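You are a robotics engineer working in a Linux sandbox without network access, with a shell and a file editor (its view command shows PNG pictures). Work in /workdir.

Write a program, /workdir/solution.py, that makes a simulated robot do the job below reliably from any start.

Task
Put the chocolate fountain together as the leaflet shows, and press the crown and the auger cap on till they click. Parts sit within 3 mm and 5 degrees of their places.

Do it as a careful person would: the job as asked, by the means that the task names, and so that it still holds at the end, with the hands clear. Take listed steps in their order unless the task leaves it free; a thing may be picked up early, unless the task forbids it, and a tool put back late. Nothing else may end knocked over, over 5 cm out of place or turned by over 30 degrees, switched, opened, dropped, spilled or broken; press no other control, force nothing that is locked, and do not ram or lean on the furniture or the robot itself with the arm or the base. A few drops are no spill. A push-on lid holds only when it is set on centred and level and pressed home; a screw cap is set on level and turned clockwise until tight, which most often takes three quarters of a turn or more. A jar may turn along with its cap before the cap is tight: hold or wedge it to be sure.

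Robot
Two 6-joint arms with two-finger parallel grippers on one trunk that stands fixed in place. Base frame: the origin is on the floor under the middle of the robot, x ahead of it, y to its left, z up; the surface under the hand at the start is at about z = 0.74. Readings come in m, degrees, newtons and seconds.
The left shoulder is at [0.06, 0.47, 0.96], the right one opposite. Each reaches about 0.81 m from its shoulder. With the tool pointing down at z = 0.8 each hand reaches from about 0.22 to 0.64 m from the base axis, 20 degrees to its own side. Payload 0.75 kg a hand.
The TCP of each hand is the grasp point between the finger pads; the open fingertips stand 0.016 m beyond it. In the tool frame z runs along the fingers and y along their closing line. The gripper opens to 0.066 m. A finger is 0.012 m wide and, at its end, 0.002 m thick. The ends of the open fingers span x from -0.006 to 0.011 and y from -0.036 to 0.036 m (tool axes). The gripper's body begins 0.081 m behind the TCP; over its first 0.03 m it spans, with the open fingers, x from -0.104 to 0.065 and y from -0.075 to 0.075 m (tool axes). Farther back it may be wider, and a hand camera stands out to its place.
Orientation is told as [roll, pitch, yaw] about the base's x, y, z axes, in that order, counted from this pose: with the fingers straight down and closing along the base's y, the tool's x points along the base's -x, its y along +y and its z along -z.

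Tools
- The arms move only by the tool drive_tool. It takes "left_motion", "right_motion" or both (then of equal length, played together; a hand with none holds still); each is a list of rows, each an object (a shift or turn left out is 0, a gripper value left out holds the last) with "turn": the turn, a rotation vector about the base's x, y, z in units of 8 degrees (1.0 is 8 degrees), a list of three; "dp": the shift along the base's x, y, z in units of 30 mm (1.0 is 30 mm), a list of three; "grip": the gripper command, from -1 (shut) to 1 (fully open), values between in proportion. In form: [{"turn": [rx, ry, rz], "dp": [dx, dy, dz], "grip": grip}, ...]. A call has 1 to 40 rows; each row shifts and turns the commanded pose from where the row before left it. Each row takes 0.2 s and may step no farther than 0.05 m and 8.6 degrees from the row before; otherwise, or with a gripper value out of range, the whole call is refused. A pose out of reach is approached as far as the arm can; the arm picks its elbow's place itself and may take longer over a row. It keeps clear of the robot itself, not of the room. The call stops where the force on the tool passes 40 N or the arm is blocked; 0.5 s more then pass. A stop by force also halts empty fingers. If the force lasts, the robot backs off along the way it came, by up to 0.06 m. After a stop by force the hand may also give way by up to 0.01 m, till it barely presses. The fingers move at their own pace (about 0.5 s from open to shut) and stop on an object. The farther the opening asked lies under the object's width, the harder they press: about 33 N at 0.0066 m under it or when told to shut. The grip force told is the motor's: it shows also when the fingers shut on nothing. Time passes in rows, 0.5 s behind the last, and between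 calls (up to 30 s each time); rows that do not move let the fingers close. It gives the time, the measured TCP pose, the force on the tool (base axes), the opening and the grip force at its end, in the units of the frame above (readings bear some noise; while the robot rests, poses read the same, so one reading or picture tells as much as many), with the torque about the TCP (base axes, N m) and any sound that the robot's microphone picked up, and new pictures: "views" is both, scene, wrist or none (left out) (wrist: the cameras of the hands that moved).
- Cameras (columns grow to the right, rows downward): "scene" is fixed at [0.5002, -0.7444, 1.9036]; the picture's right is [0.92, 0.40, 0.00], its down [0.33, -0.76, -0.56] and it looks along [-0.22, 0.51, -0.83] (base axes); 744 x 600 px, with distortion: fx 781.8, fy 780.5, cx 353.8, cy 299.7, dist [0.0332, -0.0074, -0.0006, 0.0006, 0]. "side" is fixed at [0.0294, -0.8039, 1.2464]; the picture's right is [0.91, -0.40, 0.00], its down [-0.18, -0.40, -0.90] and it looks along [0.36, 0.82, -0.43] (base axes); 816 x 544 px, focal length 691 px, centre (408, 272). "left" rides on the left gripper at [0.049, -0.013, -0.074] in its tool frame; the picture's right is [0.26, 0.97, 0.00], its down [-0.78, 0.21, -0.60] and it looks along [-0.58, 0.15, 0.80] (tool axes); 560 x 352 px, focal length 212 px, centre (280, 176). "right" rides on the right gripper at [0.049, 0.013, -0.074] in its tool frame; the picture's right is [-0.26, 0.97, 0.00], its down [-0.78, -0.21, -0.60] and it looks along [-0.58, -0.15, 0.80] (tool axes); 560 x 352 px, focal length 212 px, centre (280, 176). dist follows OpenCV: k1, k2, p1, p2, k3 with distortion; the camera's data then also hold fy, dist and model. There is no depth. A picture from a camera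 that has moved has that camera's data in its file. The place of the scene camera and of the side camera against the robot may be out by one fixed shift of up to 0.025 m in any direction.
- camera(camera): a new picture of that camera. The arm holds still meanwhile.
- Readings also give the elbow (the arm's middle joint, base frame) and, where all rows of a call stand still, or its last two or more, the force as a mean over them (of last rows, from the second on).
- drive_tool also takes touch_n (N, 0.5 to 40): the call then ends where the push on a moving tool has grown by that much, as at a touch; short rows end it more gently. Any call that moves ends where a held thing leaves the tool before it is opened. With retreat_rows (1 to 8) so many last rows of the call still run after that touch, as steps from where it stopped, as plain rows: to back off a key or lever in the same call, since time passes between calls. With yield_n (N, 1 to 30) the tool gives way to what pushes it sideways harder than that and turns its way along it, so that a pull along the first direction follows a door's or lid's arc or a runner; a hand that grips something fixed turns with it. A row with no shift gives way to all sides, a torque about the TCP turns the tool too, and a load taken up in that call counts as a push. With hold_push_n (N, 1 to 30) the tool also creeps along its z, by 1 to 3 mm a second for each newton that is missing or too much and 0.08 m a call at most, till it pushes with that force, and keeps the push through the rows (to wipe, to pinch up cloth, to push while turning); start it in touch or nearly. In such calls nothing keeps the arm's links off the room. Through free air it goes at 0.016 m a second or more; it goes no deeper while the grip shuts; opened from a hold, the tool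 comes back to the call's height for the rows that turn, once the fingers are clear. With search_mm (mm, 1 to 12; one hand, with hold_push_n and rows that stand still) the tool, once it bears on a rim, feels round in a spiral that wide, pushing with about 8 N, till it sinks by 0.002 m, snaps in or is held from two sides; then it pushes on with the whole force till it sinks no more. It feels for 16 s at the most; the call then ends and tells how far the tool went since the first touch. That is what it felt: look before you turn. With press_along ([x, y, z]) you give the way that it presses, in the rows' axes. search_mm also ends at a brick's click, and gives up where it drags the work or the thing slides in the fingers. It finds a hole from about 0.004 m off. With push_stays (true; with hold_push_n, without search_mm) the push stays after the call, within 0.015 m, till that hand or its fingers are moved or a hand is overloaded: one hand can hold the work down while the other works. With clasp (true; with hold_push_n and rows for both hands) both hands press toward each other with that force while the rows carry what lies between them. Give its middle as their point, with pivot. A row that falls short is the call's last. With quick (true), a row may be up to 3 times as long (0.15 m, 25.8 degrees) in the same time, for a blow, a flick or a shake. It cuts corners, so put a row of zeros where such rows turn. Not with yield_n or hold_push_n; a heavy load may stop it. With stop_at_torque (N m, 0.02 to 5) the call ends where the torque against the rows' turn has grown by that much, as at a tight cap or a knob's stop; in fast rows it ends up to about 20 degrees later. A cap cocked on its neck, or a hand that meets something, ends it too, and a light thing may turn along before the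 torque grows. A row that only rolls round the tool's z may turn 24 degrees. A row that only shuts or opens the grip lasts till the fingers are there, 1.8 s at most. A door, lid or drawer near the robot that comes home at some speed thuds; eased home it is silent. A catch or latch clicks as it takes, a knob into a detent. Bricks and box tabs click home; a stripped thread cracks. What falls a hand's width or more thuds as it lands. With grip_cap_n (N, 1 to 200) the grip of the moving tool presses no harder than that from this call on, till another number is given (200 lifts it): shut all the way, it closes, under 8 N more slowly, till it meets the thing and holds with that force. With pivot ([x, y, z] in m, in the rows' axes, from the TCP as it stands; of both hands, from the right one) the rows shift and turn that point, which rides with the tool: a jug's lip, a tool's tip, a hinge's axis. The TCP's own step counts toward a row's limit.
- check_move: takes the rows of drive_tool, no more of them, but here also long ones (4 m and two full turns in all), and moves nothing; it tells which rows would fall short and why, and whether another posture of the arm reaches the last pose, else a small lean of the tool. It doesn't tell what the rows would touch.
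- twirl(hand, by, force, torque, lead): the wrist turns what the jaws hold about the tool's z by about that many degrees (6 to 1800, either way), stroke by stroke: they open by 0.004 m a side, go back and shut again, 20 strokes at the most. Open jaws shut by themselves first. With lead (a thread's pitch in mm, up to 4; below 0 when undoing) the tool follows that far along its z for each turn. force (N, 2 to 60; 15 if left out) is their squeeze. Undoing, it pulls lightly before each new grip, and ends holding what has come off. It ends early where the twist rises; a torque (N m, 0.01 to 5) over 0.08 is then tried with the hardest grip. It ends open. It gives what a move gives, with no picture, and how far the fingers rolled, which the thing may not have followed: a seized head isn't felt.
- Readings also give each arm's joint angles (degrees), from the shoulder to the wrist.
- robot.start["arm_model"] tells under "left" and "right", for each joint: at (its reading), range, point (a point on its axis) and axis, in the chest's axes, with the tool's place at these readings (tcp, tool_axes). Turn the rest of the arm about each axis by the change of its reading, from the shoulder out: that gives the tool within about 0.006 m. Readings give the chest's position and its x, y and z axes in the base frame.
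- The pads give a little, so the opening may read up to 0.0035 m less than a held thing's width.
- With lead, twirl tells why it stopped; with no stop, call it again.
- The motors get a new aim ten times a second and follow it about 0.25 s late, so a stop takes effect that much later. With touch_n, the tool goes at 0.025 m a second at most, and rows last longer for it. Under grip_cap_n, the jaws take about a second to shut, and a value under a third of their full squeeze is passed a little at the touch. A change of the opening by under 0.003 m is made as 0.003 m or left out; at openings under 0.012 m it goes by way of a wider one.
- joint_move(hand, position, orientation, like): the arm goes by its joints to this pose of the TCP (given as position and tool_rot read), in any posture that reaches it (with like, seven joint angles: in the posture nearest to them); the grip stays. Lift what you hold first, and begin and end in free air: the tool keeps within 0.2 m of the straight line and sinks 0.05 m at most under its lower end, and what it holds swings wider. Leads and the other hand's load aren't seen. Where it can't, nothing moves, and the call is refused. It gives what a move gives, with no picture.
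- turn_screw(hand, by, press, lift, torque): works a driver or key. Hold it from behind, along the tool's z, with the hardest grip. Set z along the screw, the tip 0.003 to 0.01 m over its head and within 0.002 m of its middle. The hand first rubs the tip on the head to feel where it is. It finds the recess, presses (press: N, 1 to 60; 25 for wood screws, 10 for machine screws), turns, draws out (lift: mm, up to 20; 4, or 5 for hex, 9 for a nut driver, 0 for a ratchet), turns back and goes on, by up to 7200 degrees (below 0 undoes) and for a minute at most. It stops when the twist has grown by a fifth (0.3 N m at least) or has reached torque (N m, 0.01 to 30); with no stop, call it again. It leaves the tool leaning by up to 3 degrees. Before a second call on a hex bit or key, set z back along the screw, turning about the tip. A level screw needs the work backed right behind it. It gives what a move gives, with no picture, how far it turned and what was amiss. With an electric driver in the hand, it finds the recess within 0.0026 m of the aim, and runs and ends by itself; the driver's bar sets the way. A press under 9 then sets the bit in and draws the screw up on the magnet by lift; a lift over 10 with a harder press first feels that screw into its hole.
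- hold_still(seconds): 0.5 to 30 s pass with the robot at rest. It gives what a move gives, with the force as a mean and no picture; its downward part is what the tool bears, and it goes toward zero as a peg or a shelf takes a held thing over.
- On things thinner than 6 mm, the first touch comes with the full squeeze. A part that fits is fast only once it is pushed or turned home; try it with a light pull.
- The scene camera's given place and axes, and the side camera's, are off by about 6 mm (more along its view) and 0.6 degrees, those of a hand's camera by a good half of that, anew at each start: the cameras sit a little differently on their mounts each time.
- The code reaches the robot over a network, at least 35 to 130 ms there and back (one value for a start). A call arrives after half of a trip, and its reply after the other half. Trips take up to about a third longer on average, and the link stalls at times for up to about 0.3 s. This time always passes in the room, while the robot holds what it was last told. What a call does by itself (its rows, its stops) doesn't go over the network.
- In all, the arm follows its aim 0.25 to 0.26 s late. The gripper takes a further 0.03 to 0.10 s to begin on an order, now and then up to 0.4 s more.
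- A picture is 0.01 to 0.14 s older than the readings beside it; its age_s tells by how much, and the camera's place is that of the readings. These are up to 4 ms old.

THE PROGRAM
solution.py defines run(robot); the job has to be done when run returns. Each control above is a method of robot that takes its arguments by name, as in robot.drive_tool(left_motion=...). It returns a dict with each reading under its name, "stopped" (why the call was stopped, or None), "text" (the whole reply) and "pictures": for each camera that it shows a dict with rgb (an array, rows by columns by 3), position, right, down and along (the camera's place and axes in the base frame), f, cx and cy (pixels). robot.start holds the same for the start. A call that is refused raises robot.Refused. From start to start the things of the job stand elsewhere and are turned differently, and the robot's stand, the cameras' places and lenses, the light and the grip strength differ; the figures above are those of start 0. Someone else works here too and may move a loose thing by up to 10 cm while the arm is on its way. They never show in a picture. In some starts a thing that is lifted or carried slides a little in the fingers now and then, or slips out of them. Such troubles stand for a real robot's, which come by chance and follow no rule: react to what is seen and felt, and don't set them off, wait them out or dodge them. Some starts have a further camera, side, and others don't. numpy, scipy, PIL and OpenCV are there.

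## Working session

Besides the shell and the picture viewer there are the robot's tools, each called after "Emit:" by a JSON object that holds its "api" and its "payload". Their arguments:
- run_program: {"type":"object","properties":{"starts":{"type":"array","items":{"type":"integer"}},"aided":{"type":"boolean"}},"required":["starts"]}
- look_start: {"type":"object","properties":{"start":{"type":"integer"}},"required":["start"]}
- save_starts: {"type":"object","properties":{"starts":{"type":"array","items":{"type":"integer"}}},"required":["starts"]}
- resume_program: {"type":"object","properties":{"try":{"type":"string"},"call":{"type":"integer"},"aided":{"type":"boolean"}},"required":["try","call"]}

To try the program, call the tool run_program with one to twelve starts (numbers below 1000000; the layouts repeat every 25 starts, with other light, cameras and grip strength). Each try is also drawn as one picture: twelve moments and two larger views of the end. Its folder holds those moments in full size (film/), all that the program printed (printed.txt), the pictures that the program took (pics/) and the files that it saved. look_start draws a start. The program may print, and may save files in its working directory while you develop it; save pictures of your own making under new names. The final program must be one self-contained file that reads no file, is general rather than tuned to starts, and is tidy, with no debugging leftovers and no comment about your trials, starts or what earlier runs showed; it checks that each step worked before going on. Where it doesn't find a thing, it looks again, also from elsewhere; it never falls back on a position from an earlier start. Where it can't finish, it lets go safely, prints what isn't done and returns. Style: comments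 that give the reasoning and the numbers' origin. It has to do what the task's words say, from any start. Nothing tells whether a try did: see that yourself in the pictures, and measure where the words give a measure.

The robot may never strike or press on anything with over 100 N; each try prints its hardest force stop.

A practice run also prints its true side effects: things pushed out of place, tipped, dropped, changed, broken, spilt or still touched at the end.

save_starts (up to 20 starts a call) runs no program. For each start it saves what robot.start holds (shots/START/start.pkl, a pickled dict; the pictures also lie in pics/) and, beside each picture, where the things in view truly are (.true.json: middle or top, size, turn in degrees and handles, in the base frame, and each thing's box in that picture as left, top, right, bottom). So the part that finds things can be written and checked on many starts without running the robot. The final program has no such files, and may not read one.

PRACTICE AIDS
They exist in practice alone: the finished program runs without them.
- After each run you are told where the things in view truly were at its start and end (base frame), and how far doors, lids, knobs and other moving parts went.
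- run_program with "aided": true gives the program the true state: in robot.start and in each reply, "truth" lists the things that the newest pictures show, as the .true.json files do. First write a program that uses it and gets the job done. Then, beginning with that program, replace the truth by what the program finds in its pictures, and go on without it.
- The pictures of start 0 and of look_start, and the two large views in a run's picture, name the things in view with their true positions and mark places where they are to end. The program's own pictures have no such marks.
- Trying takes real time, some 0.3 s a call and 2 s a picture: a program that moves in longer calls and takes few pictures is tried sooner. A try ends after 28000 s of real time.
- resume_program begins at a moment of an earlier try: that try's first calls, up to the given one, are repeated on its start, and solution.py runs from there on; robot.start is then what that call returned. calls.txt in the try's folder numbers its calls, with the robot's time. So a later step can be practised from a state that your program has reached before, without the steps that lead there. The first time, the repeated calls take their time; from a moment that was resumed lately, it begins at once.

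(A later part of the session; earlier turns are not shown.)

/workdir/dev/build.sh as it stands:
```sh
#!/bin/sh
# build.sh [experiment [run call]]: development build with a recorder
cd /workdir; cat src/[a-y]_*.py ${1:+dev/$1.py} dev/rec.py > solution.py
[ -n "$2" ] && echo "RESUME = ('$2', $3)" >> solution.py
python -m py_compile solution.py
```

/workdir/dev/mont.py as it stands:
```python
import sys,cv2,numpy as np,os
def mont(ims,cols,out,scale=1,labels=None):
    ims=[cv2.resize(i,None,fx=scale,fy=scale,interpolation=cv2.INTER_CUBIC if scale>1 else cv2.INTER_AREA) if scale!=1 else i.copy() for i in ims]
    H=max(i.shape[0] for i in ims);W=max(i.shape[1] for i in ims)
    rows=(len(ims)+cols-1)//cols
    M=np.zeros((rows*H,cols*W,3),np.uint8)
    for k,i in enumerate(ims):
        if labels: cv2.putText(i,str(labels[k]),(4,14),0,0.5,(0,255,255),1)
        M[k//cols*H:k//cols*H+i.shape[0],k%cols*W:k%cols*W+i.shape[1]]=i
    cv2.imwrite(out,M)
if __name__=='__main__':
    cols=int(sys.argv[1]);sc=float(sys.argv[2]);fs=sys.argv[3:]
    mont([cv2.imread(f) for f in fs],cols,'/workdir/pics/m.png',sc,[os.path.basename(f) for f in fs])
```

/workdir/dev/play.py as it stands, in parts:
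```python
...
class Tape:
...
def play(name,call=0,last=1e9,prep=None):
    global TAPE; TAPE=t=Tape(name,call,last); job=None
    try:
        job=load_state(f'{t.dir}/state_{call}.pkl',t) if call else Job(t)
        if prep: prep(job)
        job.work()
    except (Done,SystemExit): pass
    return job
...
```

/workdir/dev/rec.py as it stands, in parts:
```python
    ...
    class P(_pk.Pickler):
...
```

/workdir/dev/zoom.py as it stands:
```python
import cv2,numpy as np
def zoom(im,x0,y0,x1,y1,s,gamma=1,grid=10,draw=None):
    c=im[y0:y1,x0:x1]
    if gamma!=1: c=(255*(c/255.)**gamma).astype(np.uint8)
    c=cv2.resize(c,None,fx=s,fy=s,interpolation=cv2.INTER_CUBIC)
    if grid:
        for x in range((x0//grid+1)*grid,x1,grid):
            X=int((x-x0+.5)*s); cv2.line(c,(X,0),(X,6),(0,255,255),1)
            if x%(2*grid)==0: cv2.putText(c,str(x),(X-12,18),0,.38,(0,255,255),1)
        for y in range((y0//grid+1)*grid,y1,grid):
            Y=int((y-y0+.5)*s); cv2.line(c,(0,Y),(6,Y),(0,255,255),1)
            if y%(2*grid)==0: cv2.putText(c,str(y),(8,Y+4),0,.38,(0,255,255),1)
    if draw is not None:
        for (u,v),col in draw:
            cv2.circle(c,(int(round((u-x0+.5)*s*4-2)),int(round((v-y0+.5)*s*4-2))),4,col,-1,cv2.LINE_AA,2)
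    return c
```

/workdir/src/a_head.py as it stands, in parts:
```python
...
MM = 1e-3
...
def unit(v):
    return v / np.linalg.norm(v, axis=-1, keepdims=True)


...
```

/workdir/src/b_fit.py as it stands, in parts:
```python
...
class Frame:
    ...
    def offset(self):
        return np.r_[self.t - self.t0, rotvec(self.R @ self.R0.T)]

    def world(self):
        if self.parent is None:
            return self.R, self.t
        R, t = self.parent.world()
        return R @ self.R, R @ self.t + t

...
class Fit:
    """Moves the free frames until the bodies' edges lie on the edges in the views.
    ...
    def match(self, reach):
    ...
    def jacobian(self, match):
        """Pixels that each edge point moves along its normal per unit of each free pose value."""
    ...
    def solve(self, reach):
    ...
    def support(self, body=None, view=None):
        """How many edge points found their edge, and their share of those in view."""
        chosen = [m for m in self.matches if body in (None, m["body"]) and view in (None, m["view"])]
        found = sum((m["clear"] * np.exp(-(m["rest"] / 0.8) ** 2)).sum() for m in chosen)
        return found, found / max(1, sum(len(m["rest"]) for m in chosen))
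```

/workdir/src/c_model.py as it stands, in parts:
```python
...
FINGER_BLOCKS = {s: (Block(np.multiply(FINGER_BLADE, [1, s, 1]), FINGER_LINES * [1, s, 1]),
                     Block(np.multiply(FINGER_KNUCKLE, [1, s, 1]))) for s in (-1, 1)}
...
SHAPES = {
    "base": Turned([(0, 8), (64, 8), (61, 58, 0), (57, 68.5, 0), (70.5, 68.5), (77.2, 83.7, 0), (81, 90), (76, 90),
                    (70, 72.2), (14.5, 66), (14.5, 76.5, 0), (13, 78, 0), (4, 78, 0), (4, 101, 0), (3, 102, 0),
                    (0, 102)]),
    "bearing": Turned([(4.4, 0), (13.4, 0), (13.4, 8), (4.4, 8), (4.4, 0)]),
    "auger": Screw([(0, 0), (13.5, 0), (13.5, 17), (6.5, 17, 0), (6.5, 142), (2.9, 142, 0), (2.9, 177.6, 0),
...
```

```bash
cd /workdir/dev; cat > ba.py <<'E'
"""refine the shapes on logged fits"""
from play import *
import play as P, copy, io, contextlib
KEEP=[]
def snap(self,*a,**k):
    P._init(self,*a,**k); memo={id(s):s for s in list(SHAPES.values())+[b for p in FINGER_BLOCKS.values() for b in p]}
    for v in self.views:
        memo[id(v.rgb)]=v.rgb; v.cache={}
        if hasattr(v,'arm'): memo[id(v.arm)]=v.arm; memo[id(v.arm.rig)]=v.arm.rig
    if 1<=len(self.views)<=3 and hasattr(self.views[0],'arm'):
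        c=copy.deepcopy(self,memo); c.call=P.TAPE.i+P.TAPE.first; c.run=P.TAPE.dir[-12:]; KEEP.append(c)
def collect(names):
    Fit.__init__=snap
    for n in names:
        t=Tape(n); calls=sorted(int(f.split('_')[-1][:-4]) for f in glob.glob(t.dir+'/state_*.pkl'))
        for a,b in zip(calls,calls[1:]+[1e9]):
            with contextlib.redirect_stdout(io.StringIO()):
                try: play(n,a,b)
                except Exception as e: print(e,file=sys.stderr)
    Fit.__init__=P._init
    return KEEP
SIZE={'base':(81,102),'bearing':(13.5,8),'auger':(13.5,178),'tower':(22,168),'large tier':(56,30),'medium tier':(46,30),'small tier':(36,30),'spacer':(23,12),'crown':(26,22),'cap':(9,20)}
def refine(fits,rounds=6,only=None):
    par=[]
    for n,sh in SHAPES.items():
        if only and n not in only: continue
        for ax in (0,1):
            for v in np.unique(sh.rz[:,ax].round(6)):
                if v>0:
                    top=v>=sh.rz[:,ax].max()-1e-6
                    par.append((n,ax,abs(sh.rz[:,ax]-v)<1e-6,SIZE[n][ax]*MM if top else v,.03*MM if top else .7*MM))
        if n=='auger': par+=[(n,k,None,getattr(sh,k),s) for k,s in (('radius',.3*MM),('low',.5*MM),('pitch',.2*MM))]
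    get=lambda p:getattr(SHAPES[p[0]],p[1]) if p[2] is None else SHAPES[p[0]].rz[p[2],p[1]][0]
    for it in range(rounds):
        A=np.diag([p[4]**-2 for p in par]); b=np.array([(p[3]-get(p))/p[4]**2 for p in par]); reach=3 if it<2 else 2 if it<4 else 1.5
        for f in fits:
            f.match(reach); f.solve(reach)
            if f.support()[1]<.4: continue
            f.match(reach); ms=f.matches
            J=np.vstack([f.jacobian(m) for m in ms]); S=[]
            for m in ms:
                R,t=m['body'].world(); sh=m['body'].shape; loc=(m['points']-t)@R; g=m['slope']@R; rad=(g[:,:2]*unit(loc[:,:2]+1e-12)).sum(1); w=m['where']; hx=w<0
                s=np.zeros((len(w),len(par)))
                for j,p in enumerate(par):
                    if SHAPES[p[0]] is sh:
                        if p[2] is None: s[:,j]=hx*{'radius':rad,'low':g[:,2],'pitch':g[:,2]*(-1-w)}[p[1]]
                        else: s[:,j]=~hx*(g[:,2] if p[1] else rad)*np.interp(w,np.arange(len(sh.rz)),p[2]*1.)
                S.append(s); m['rest']=m['offset']
            S=np.vstack(S); o=np.concatenate([m['offset'] for m in ms]); w=np.concatenate([m['clear'] for m in ms])/(1+(o/(.4*reach))**2)**2
            pull=-f.prior@np.concatenate([x.offset() for x in f.free]); Ai=np.linalg.inv(f.prior+J.T@(w[:,None]*J)); B=J.T@(w[:,None]*S)
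            A+=S.T@(w[:,None]*S)-B.T@Ai@B; b+=S.T@(w*o)-B.T@Ai@(pull+J.T@(w*o))
        d=np.linalg.solve(A,b)
        for p,x in zip(par,d):
            sh=SHAPES[p[0]]
            if p[2] is None: setattr(sh,p[1],getattr(sh,p[1])+x)
            else: sh.rz[p[2],p[1]]+=x; sh.side=np.diff(sh.rz,axis=0); sh.normal=unit(np.c_[sh.side[:,1],-sh.side[:,0]])
        print(it,'step %.2f'%(abs(d).max()*1e3),'support %.3f'%np.mean([f.support()[1] for f in fits]),flush=True)
    for n,sh in SHAPES.items():
        if not only or n in only: print(n,' '.join('(%.2f,%.2f%s)'%(*(p*1e3),'' if s else ',0') for p,s in zip(sh.rz,sh.sharp)),np.round([sh.radius*1e3,sh.low*1e3,sh.pitch*1e3],2) if n=='auger' else '')
if __name__=='__main__':
    F=collect(sys.argv[1:]); print(len(F)); refine(F)
E
cd ..; python - <<'E'
p='src/c_model.py'; s=open(p).read()
s=s.replace("(14.5, 66), (14.5, 76.5, 0), (13, 78, 0), (4, 78, 0), (4, 101, 0), (3, 102, 0),","(14.5, 66), (14.5, 76), (12.5, 78), (3.6, 78), (3.6, 101, 0), (2.6, 102, 0),")
open(p,'w').write(s)
E
sh dev/build.sh e5; cd dev; time python ba.py 012_start1 012_start16 012_start22
```

```text
93
0 step 1.08 support 0.674
1 step 0.33 support 0.696
2 step 0.22 support 0.706
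3 step 0.10 support 0.708
4 step 0.16 support 0.707
5 step 0.09 support 0.706
base (0.00,7.99) (63.24,7.99) (61.47,58.02,0) (57.00,69.34,0) (71.60,69.34) (77.36,83.36,0) (81.02,89.98) (75.87,89.98) (69.95,72.19) (14.56,66.07) (14.56,75.98) (12.55,78.07) (3.89,78.07) (3.89,100.92,0) (2.92,102.00,0) (0.00,102.00) 
bearing (4.64,0.00) (13.44,0.00) (13.44,7.98) (4.64,7.98) (4.64,0.00) 
auger (0.00,0.00) (13.49,0.00) (13.49,18.48) (6.35,18.48,0) (6.35,142.61) (2.86,142.61,0) (2.86,178.00,0) (0.00,178.00) [13.25 18.15 16.94]
tower (15.00,0.00,0) (21.92,0.00) (21.92,39.44) (18.09,39.44) (18.09,165.47,0) (15.87,167.99,0) (15.07,167.99) (15.00,0.00,0) 
large tier (18.22,0.00,0) (55.99,0.00) (54.39,5.62,0) (47.36,11.32,0) (35.27,15.17,0) (22.96,16.31) (22.96,29.99) (18.22,29.99) (18.22,0.00,0) 
medium tier (18.45,0.00,0) (46.00,0.00) (44.52,6.36,0) (39.69,11.52,0) (31.75,15.79,0) (22.89,16.23) (22.89,30.00) (18.45,30.00) (18.45,0.00,0) 
small tier (18.71,0.00,0) (36.00,0.00) (35.20,6.20,0) (32.21,11.76,0) (28.00,15.66,0) (22.68,15.79) (22.68,30.01) (18.71,30.01) (18.71,0.00,0) 
spacer (18.61,1.19) (22.99,1.19) (22.99,11.99) (18.61,11.99) (18.61,1.19) 
crown (0.00,0.00) (22.50,0.00) (22.50,12.40,0) (26.00,22.00) (25.00,22.00,0) (21.15,14.00) (3.60,14.00) (3.60,11.00,0) 
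cap (0.00,0.00) (9.00,0.00) (9.00,15.20,0) (6.00,20.00) (0.00,20.00) 
real	0m29.310s
user	0m48.262s
sys	0m0.941s
```

```bash
cd /workdir && ls && wc -l src/* dev/* && cat dev/build.sh && cat src/a_head.py && cat src/b_fit.py
```

```text
__pycache__
dev
pics
runs
shots
solution.py
src
start0
truth.txt
    36 src/a_head.py
   367 src/b_fit.py
    46 src/c_model.py
   271 src/d_arm.py
   200 src/e_see.py
   106 src/f_room.py
    28 dev/aims.py
    61 dev/ba.py
     5 dev/build.sh
    13 dev/det1.py
    35 dev/e1.py
    55 dev/e2.py
    16 dev/e3.py
     8 dev/e4.py
   192 dev/e5.py
    80 dev/err1.pkl
    31 dev/err1.py
    30 dev/err2.py
    86 dev/explib.py
    15 dev/fing0.py
    10 dev/fing1.py
    20 dev/fing2.py
    49 dev/fing3.py
    14 dev/fing4.py
    36 dev/geo.py
    51 dev/geo2.py
    19 dev/geo3.py
    44 dev/geo4.py
    13 dev/mont.py
    49 dev/plan1.py
    59 dev/play.py
    51 dev/rec.py
    10 dev/t1.py
    10 dev/t2.py
     9 dev/t3.py
    14 dev/t4.py
    77 dev/vis.py
     9 dev/z1.py
    16 dev/zoom.py
  2241 total
#!/bin/sh
# build.sh [experiment [run call]]: development build with a recorder
cd /workdir; cat src/[a-y]_*.py ${1:+dev/$1.py} dev/rec.py > solution.py
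[ -n "$2" ] && echo "RESUME = ('$2', $3)" >> solution.py
python -m py_compile solution.py
import cv2
import numpy as np
from scipy.linalg import block_diag
from scipy.spatial import ConvexHull
from scipy.spatial.transform import Rotation

MM = 1e-3
DEG = np.pi / 180
UP = np.array([0.0, 0.0, 1.0])


def unit(v):
    return v / np.linalg.norm(v, axis=-1, keepdims=True)


def rot(vector):
    """Rotation matrix of a rotation vector."""
    return cv2.Rodrigues(np.asarray(vector, float))[0]


def rotvec(matrix):
    return Rotation.from_matrix(matrix).as_rotvec()


def rot_x(a):
    return rot([a, 0, 0])


def rot_y(a):
    return rot([0, a, 0])


def rot_z(a):
    return rot([0, 0, a])


# ---------------------------------------------------------------------------
# Fitting shapes to pictures
# ---------------------------------------------------------------------------

class Frame:
    """A pose relative to a parent frame (or the world) that a fit may move.

    `spread` says how far: six standard deviations (shift, then turn, in the
    parent's axes) or their covariance.  Without it the frame stays as it is.
    """

    def __init__(self, R=None, t=(0, 0, 0), parent=None, spread=None, shape=None):
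        self.R = np.eye(3) if R is None else np.array(R, float)
        self.t = np.array(t, float)
        self.parent, self.shape = parent, shape
        self.expect(spread)

    def expect(self, spread):
        """Take the present pose as the expected one."""
        self.R0, self.t0, self.cov = self.R.copy(), self.t.copy(), None
        if spread is not None:
            spread = np.asarray(spread, float)
            self.cov = np.diag(spread ** 2) if spread.ndim == 1 else spread

    def offset(self):
        return np.r_[self.t - self.t0, rotvec(self.R @ self.R0.T)]

    def world(self):
        if self.parent is None:
            return self.R, self.t
        R, t = self.parent.world()
        return R @ self.R, R @ self.t + t

    def chain(self):
        return [self] + (self.parent.chain() if self.parent else [])


class Turned:
    """A solid of revolution about z.

    The profile lists (radius, height) in mm, up the outside and down the
    inside.  A third entry of 0 marks a corner that shows no line of its own.
    """

    def __init__(self, profile):
        self.rz = np.array([p[:2] for p in profile], float) * MM
        self.sharp = np.array([len(p) < 3 for p in profile])
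        self.side = np.diff(self.rz, axis=0)
        self.normal = unit(np.c_[self.side[:, 1], -self.side[:, 0]])
        self.radius, self.height = self.rz.max(axis=0)
        self.middle, self.bound = self.height / 2 * UP, np.hypot(self.radius, self.height / 2)

    def edges(self, eye, step):
        """Points and tangents of the rims and outlines that face the eye, and their place on the profile."""
        rho, bearing = np.hypot(eye[0], eye[1]), np.arctan2(eye[1], eye[0])
        r, z = self.rz.T
        last = len(self.side) - 1
        count = np.where(r > 0, np.clip(2 * np.pi * r / step, 12, 140), 0).astype(int)
        corner = np.repeat(np.arange(len(r)), count)
        phi = np.concatenate([np.arange(n) * 2 * np.pi / max(n, 1) for n in count])
        to_eye = np.c_[rho * np.cos(phi) - r[corner], eye[2] - z[corner]]
        before = (self.normal[np.clip(corner - 1, 0, last)] * to_eye).sum(1) > 0
        after = (self.normal[np.clip(corner, 0, last)] * to_eye).sum(1) > 0
        keep = (before != after) | (self.sharp[corner] & before)
        rims = keep.sum()
        where, phi = [corner[keep].astype(float)], [phi[keep]]
        for i, (n_r, n_z) in enumerate(self.normal):
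            if n_r > 0.05:
                grazing = (r[i] - n_z / n_r * (eye[2] - z[i])) / max(rho, 1e-6)
                if abs(grazing) < 1:
                    n = int(np.clip(np.linalg.norm(self.side[i]) / step, 1, 40))
                    where.append(np.tile(i + (np.arange(n) + 0.5) / n, 2))
                    phi.append(np.repeat([np.arccos(grazing), -np.arccos(grazing)], n))
        where, phi = np.concatenate(where), np.concatenate(phi) + bearing
        index = np.arange(len(r))
        c, s, radius = np.cos(phi), np.sin(phi), np.interp(where, index, r)
        points = np.c_[radius * c, radius * s, np.interp(where, index, z)]
        side = self.side[np.minimum(where.astype(int), last)]
        tangents = unit(np.c_[side[:, 0] * c, side[:, 0] * s, side[:, 1]])
        tangents[:rims] = np.c_[-s, c, 0 * c][:rims]
        return points, tangents, where

    def hides(self, eye, points, margin=1.5 * MM):
        """Whether the way from the eye to each point meets the surface."""
        ray = points - eye
        end = (1 - margin / np.linalg.norm(ray, axis=1))[:, None]
        n_r, n_z = self.normal.T
        k0 = (self.normal * self.rz[:-1]).sum(1) - n_z * eye[2]
        k1 = -n_z * ray[:, 2:]
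        flat_a, flat_b = (ray[:, :2] ** 2).sum(1)[:, None], (ray[:, :2] @ eye[:2])[:, None]
        flat_c = eye[:2] @ eye[:2]
        a = n_r ** 2 * flat_a - k1 ** 2
        b = n_r ** 2 * flat_b - k0 * k1
        disc = b * b - a * (n_r ** 2 * flat_c - k0 ** 2)
        disc = np.where(abs(n_r) < 1e-9, 0, disc)
        root = np.sqrt(np.maximum(disc, 0))
        a = np.where(abs(a) < 1e-18, 1e-18, a)
        hit = np.zeros(len(points), bool)
        for s in ((-b - root) / a, (-b + root) / a):
            d_r = np.sqrt(np.maximum(flat_c + s * (2 * flat_b + s * flat_a), 0)) - self.rz[:-1, 0]
            d_z = eye[2] + s * ray[:, 2:] - self.rz[:-1, 1]
            along = (d_r * self.side[:, 0] + d_z * self.side[:, 1]) / (self.side ** 2).sum(1)
            on_cone = abs(d_r * n_r + d_z * n_z) < 1e-5
            hit |= ((disc >= 0) & (s > 0) & (s < end) & (along >= 0) & (along <= 1) & on_cone).any(1)
        return hit


class Screw(Turned):
    """A turned core with a thin right-handed flight round it: its radius, first and last height, pitch (mm)."""

    THICKNESS = 1.6 * MM

    def __init__(self, profile, radius, low, high, pitch):
        super().__init__(profile)
        self.radius, self.low, self.high, self.pitch = np.multiply([radius, low, high, pitch], MM)

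    def edges(self, eye, step):
        points, tangents, where = super().edges(eye, step)
        turns = (self.high - self.low) / self.pitch
        share = np.linspace(0, turns, int(turns * np.clip(2 * np.pi * self.radius / step, 10, 40)))
        c, s, z = np.cos(2 * np.pi * share), np.sin(2 * np.pi * share), self.low + self.pitch * share
        # Of the rim's two edges the one that stands out against what lies behind is taken.
        rim = np.c_[self.radius * c, self.radius * s, z]
        outward = np.sign(((eye - rim)[:, :2] * rim[:, :2]).sum(1))
        rim[:, 2] -= outward * np.sign(eye[2] - z) * self.THICKNESS / 2
        along = unit(np.c_[-s, c, 0 * z + self.pitch / (2 * np.pi * self.radius)])
        return np.vstack([points, rim]), np.vstack([tangents, along]), np.r_[where, -1 - share]

    def hides(self, eye, points, margin=1.5 * MM):
        ray = points - eye
        a, b = (ray[:, :2] ** 2).sum(1) + 1e-12, ray[:, :2] @ eye[:2]
        root = np.sqrt(np.maximum(b * b - a * (eye[:2] @ eye[:2] - self.radius ** 2), 0))
        end = 1 - 2 * margin / np.linalg.norm(ray, axis=1)
        enter, leave = np.clip((-b - root) / a, 0, end), np.clip((-b + root) / a, 0, end)
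        way = eye + np.linspace(enter, leave, 5)[..., None] * ray
        turn = np.unwrap(np.arctan2(way[..., 1], way[..., 0]), axis=0) / (2 * np.pi)
        layer = np.floor((way[..., 2] - self.low) / self.pitch - turn)
        within = (way[1:, :, 2] + way[:-1, :, 2] > 2 * self.low) & (way[1:, :, 2] + way[:-1, :, 2] < 2 * self.high)
        return super().hides(eye, points, margin) | ((layer[1:] != layer[:-1]) & within).any(0)


class Block:
    """A convex solid that hides what lies behind it, with some straight edges to fit."""

    def __init__(self, corners, lines=()):
        self.corners = np.array(corners, float) * MM
        self.planes = ConvexHull(self.corners).equations
        self.middle = self.corners.mean(0)
        self.bound = np.linalg.norm(self.corners - self.middle, axis=1).max()
        self.lines = np.array(lines, float).reshape(-1, 2, 3) * MM

    def edges(self, eye, step):
        points, tangents, where = [np.zeros((0, 3))], [np.zeros((0, 3))], [np.zeros(0)]
        for i, (a, b) in enumerate(self.lines):
            share = np.linspace(0.12, 0.88, int(np.clip(np.linalg.norm(b - a) / step, 8, 30)))
            points.append(a + share[:, None] * (b - a))
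            tangents.append(np.tile(unit(b - a), (len(share), 1)))
            where.append(i + share)
        return np.vstack(points), np.vstack(tangents), np.concatenate(where)

    def hides(self, eye, points, margin=0.5 * MM):
        """Whether the way from the eye to each point passes within the margin of the solid."""
        outside = self.planes[:, :3] @ eye + self.planes[:, 3] - margin
        rate = (points - eye) @ self.planes[:, :3].T
        cross = -outside / np.where(abs(rate) < 1e-12, 1e-12, rate)
        enter = np.where(rate < 0, cross, 0).max(1)
        leave = np.where(rate >= 0, cross, 1).min(1)
        return np.maximum(enter, 0) < np.minimum(leave, 1)


class View:
    """A picture and the frame of its camera (x right, y down, z along the view)."""

    def __init__(self, picture, frame=None):
        self.rgb = np.asarray(picture["rgb"], np.float32) / 255
        self.focal = np.array([picture["f"], picture.get("fy", picture["f"])], float)
        self.centre = np.array([picture["cx"], picture["cy"]], float) - 0.5   # pixel centres are whole numbers
        self.dist = picture.get("dist")
        axes = np.array([picture[k] for k in ("right", "down", "along")], float).T
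        self.frame = frame or Frame(Rotation.from_matrix(axes).as_matrix(), picture["position"])
        self.size = np.array(self.rgb.shape[1::-1])
        self.fingers, self.cache = [], {}

    def project(self, points):
        """Pixels of world points; what is behind the camera lands far outside."""
        R, t = self.frame.world()
        local = (points - t) @ R
        xy = local[..., :2] / np.maximum(local[..., 2:], 1e-3)
        if self.dist is not None:
            square = np.minimum((xy ** 2).sum(-1, keepdims=True), 1)
            xy = xy * (1 + square * (self.dist[0] + square * self.dist[1]))
        return np.where(local[..., 2:] > 0.01, xy * self.focal + self.centre, -1e4)

    def inside(self, pixels, border=2):
        return ((pixels >= border) & (pixels <= self.size - 1 - border)).all(-1)

    def sample(self, pixels, image=None):
        """Colours (or the values of another image of this size) at an array of pixels."""
        image = self.rgb if image is None else image
        flat = np.asarray(pixels, np.float32).reshape(-1, 2)
        grid = np.resize(flat, (len(flat) // 1024 + 1, 1024, 2))
        values = cv2.remap(image, grid, None, cv2.INTER_LINEAR, borderMode=cv2.BORDER_REPLICATE)
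        return values.reshape((-1,) + image.shape[2:])[:len(flat)].reshape(pixels.shape[:-1] + image.shape[2:])

    def gradients(self, blur):
        """Products of the colour gradients (xx, xy, yy), relative to the brightness."""
        if blur not in self.cache:
            smooth = cv2.GaussianBlur(self.rgb, (0, 0), blur)
            level = 0.25 + smooth.mean(2, keepdims=True)
            x, y = (cv2.Sobel(smooth, -1, i, 1 - i, scale=1 / 8) / level for i in (1, 0))
            self.cache[blur] = np.dstack([(x * x).mean(2), (x * y).mean(2), (y * y).mean(2)])
        return self.cache[blur]

    def clear(self, points, bodies=()):
        """Which of these points neither the bodies nor the camera's own fingers hide."""
        eye = self.frame.world()[1]
        rays, seen = unit(points - eye), np.ones(len(points), bool)
        for body in self.fingers + list(bodies):
            R, t = body.world()
            middle = t + R @ body.shape.middle - eye
            near = seen & (middle @ middle - (rays @ middle) ** 2 < (body.shape.bound + MM) ** 2)
            if near.any():
                seen[near] = ~body.shape.hides(R.T @ (eye - t), (points[near] - t) @ R)
        return seen

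    def outline(self, body, others, spacing=3.0):
        """The edge points of a body that this view shows: world points, pixels, pixel normals, places."""
        R, t = body.world()
        eye = self.frame.world()[1]
        step = spacing * np.linalg.norm(eye - t) / self.focal[0]
        points, tangents, where = body.shape.edges(R.T @ (eye - t), step)
        points, tangents = points @ R.T + t, tangents @ R.T
        keep = self.inside(self.project(points), 3)
        others = [other for other in others if other is not body or isinstance(body.shape, Turned)]
        keep[keep] = self.clear(points[keep], others)
        points, pixels = points[keep], self.project(points[keep])
        along = unit(self.project(points + 1e-5 * tangents[keep]) - pixels + 1e-12)
        return points, pixels, np.c_[along[:, 1], -along[:, 0]], where[keep]

    def contrast(self, pixels, normals, reach):
        """How fast the colour changes across each edge, every half pixel from -reach to reach."""
        offsets = np.arange(-2 * reach - 5, 2 * reach + 6) / 2
        lines = pixels[:, None] + offsets[:, None] * normals[:, None]
        sideways = 1.2 * np.c_[-normals[:, 1], normals[:, 0]][:, None]
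        colour = sum(self.sample(lines + k * sideways) for k in (-1, 0, 1)) / 3
        slope = (3 * (colour[:, 4:-2] - colour[:, 2:-4]) + 2.5 * (colour[:, 5:-1] - colour[:, 1:-5])
                 + (colour[:, 6:] - colour[:, :-6])) / 11
        # Relative to the brightness, so that edges in the shade count as much as those in the light.
        level = 0.25 + colour.mean(axis=(1, 2))[:, None]
        return offsets[3:-3], np.sqrt((slope ** 2).mean(2)) / level

    def nearest_edges(self, pixels, normals, reach):
        """For each point the offset of the likeliest picture edge, and how clear it is (0 to 1)."""
        offsets, contrast = self.contrast(pixels, normals, int(np.ceil(reach)))
        before, middle, after = contrast[:, :-2], contrast[:, 1:-1], contrast[:, 2:]
        peak = (middle >= before) & (middle > after)
        merit = peak * np.sqrt(middle) * np.exp(-(offsets[1:-1] / reach) ** 2)
        best = np.arange(len(pixels)), merit.argmax(1)
        a, b, c = before[best], middle[best], after[best]
        offset = offsets[1:-1][best[1]] + 0.25 * (a - c) / np.minimum(a - 2 * b + c, -1e-9) * peak[best]
        # Grain and wood figure stay under 0.012; from 0.04 on an edge is beyond doubt.
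        return offset, peak[best] * np.clip((b - 0.012) / 0.028, 0, 1)


def best_shift(views, body, others, shifts, blur=1.2):
    """The one of these world shifts that lays the body's edges best on the views' edges, and how well."""
    total, count = np.zeros(len(shifts)), 0
    for view in views:
        points, _, normals, _ = view.outline(body, [body] + list(others), spacing=4.0)
        if len(points):
            pixels = view.project(points + shifts[:, None])
            xx, xy, yy = np.moveaxis(view.sample(pixels, view.gradients(blur)), -1, 0)
            n_x, n_y = normals.T
            across = np.sqrt(np.maximum(xx * n_x ** 2 + 2 * xy * n_x * n_y + yy * n_y ** 2, 0))
            along = np.sqrt(np.maximum(xx + yy - across ** 2, 0))
            clear = np.maximum(across - 1.5 * along, 0)   # an edge that runs another way doesn't count
            total += (view.inside(pixels) * clear / (clear + 0.04 / blur)).sum(1)
            count += len(points)
    best = total.argmax()
    return shifts[best], total[best] / max(count, 1)


def lattice(*axes):
    """All combinations of steps along some axes, each given as (direction, half width, step)."""
    shifts = np.zeros((1, 3))
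    for direction, half, step in axes:
        n = int(round(half / step))
        shifts = (shifts[:, None] + np.outer(np.arange(-n, n + 1) * step, direction)).reshape(-1, 3)
    return shifts


class Fit:
    """Moves the free frames until the bodies' edges lie on the edges in the views.

    `reaches` are the search widths in pixels, from coarse to fine; `blocks`
    are further bodies that only hide things.  `tied` names frames that err
    together, with their joint covariance.
    """

    PIXEL_NOISE = 1.0   # neighbouring points share their errors, so more than one point's own scatter

    def __init__(self, views, bodies, blocks=(), reaches=(6, 4, 3, 2, 1.5, 1.5), tied=((), np.eye(0))):
        self.views, self.bodies, self.blocks = views, list(bodies), list(blocks)
        self.free, spreads = list(tied[0]), [tied[1]]
        for frame in [f for end in self.bodies + [v.frame for v in views] for f in end.chain()]:
            if frame.cov is not None and frame not in self.free:
                self.free.append(frame)
                spreads.append(frame.cov)
        self.prior = np.linalg.inv(block_diag(*spreads))
        for reach in reaches:
            self.match(reach)
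            self.solve(reach)

    def match(self, reach):
        self.matches = []
        for view in self.views:
            for body in self.bodies:
                points, pixels, normals, where = view.outline(body, self.bodies + self.blocks)
                if len(points):
                    offset, clear = view.nearest_edges(pixels, normals, reach)
                    self.matches.append(dict(view=view, body=body, points=points, pixels=pixels, normals=normals,
                                             where=where, offset=offset, clear=clear))

    def jacobian(self, match):
        """Pixels that each edge point moves along its normal per unit of each free pose value."""
        view, points = match["view"], match["points"]
        R, t = view.frame.world()
        local, n = (points - t) @ R, match["normals"] * view.focal
        slope = np.c_[n, -(n * local[:, :2]).sum(1) / local[:, 2]] / local[:, 2:] @ R.T
        match["slope"] = slope
        J = np.zeros((len(points), 6 * len(self.free)))
        for i, frame in enumerate(self.free):
            sign = (frame in match["body"].chain()) - (frame in view.frame.chain())
            if sign:
                axes = frame.parent.world()[0] if frame.parent else np.eye(3)
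                J[:, 6 * i:6 * i + 6] = sign * np.c_[slope @ axes, np.cross(points - frame.world()[1], slope) @ axes]
        return J

    def solve(self, reach):
        pull = -self.prior @ np.concatenate([f.offset() for f in self.free])
        J = np.vstack([np.zeros((0, len(pull)))] + [self.jacobian(m) for m in self.matches])
        offset = np.concatenate([[]] + [m["offset"] for m in self.matches])
        clear = np.concatenate([[]] + [m["clear"] for m in self.matches])
        step = np.zeros(len(pull))
        for width in (0.7, 0.45, 0.3, 0.3):
            weight = clear / (1 + ((offset - J @ step) / (width * reach)) ** 2) ** 2 / self.PIXEL_NOISE ** 2
            normal = self.prior + J.T @ (weight[:, None] * J)
            step = np.linalg.solve(normal, pull + J.T @ (weight * offset))
        self.cov = np.linalg.inv(normal)
        rest = offset - J @ step
        for m in self.matches:
            m["rest"], rest = rest[:len(m["offset"])], rest[len(m["offset"]):]
        for i, frame in enumerate(self.free):
            frame.t = frame.t + step[6 * i:6 * i + 3]
            frame.R = rot(step[6 * i + 3:6 * i + 6]) @ frame.R

    def spread(self, frame):
        i = 6 * self.free.index(frame)
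        return self.cov[i:i + 6, i:i + 6]

    def support(self, body=None, view=None):
        """How many edge points found their edge, and their share of those in view."""
        chosen = [m for m in self.matches if body in (None, m["body"]) and view in (None, m["view"])]
        found = sum((m["clear"] * np.exp(-(m["rest"] / 0.8) ** 2)).sum() for m in chosen)
        return found, found / max(1, sum(len(m["rest"]) for m in chosen))
```

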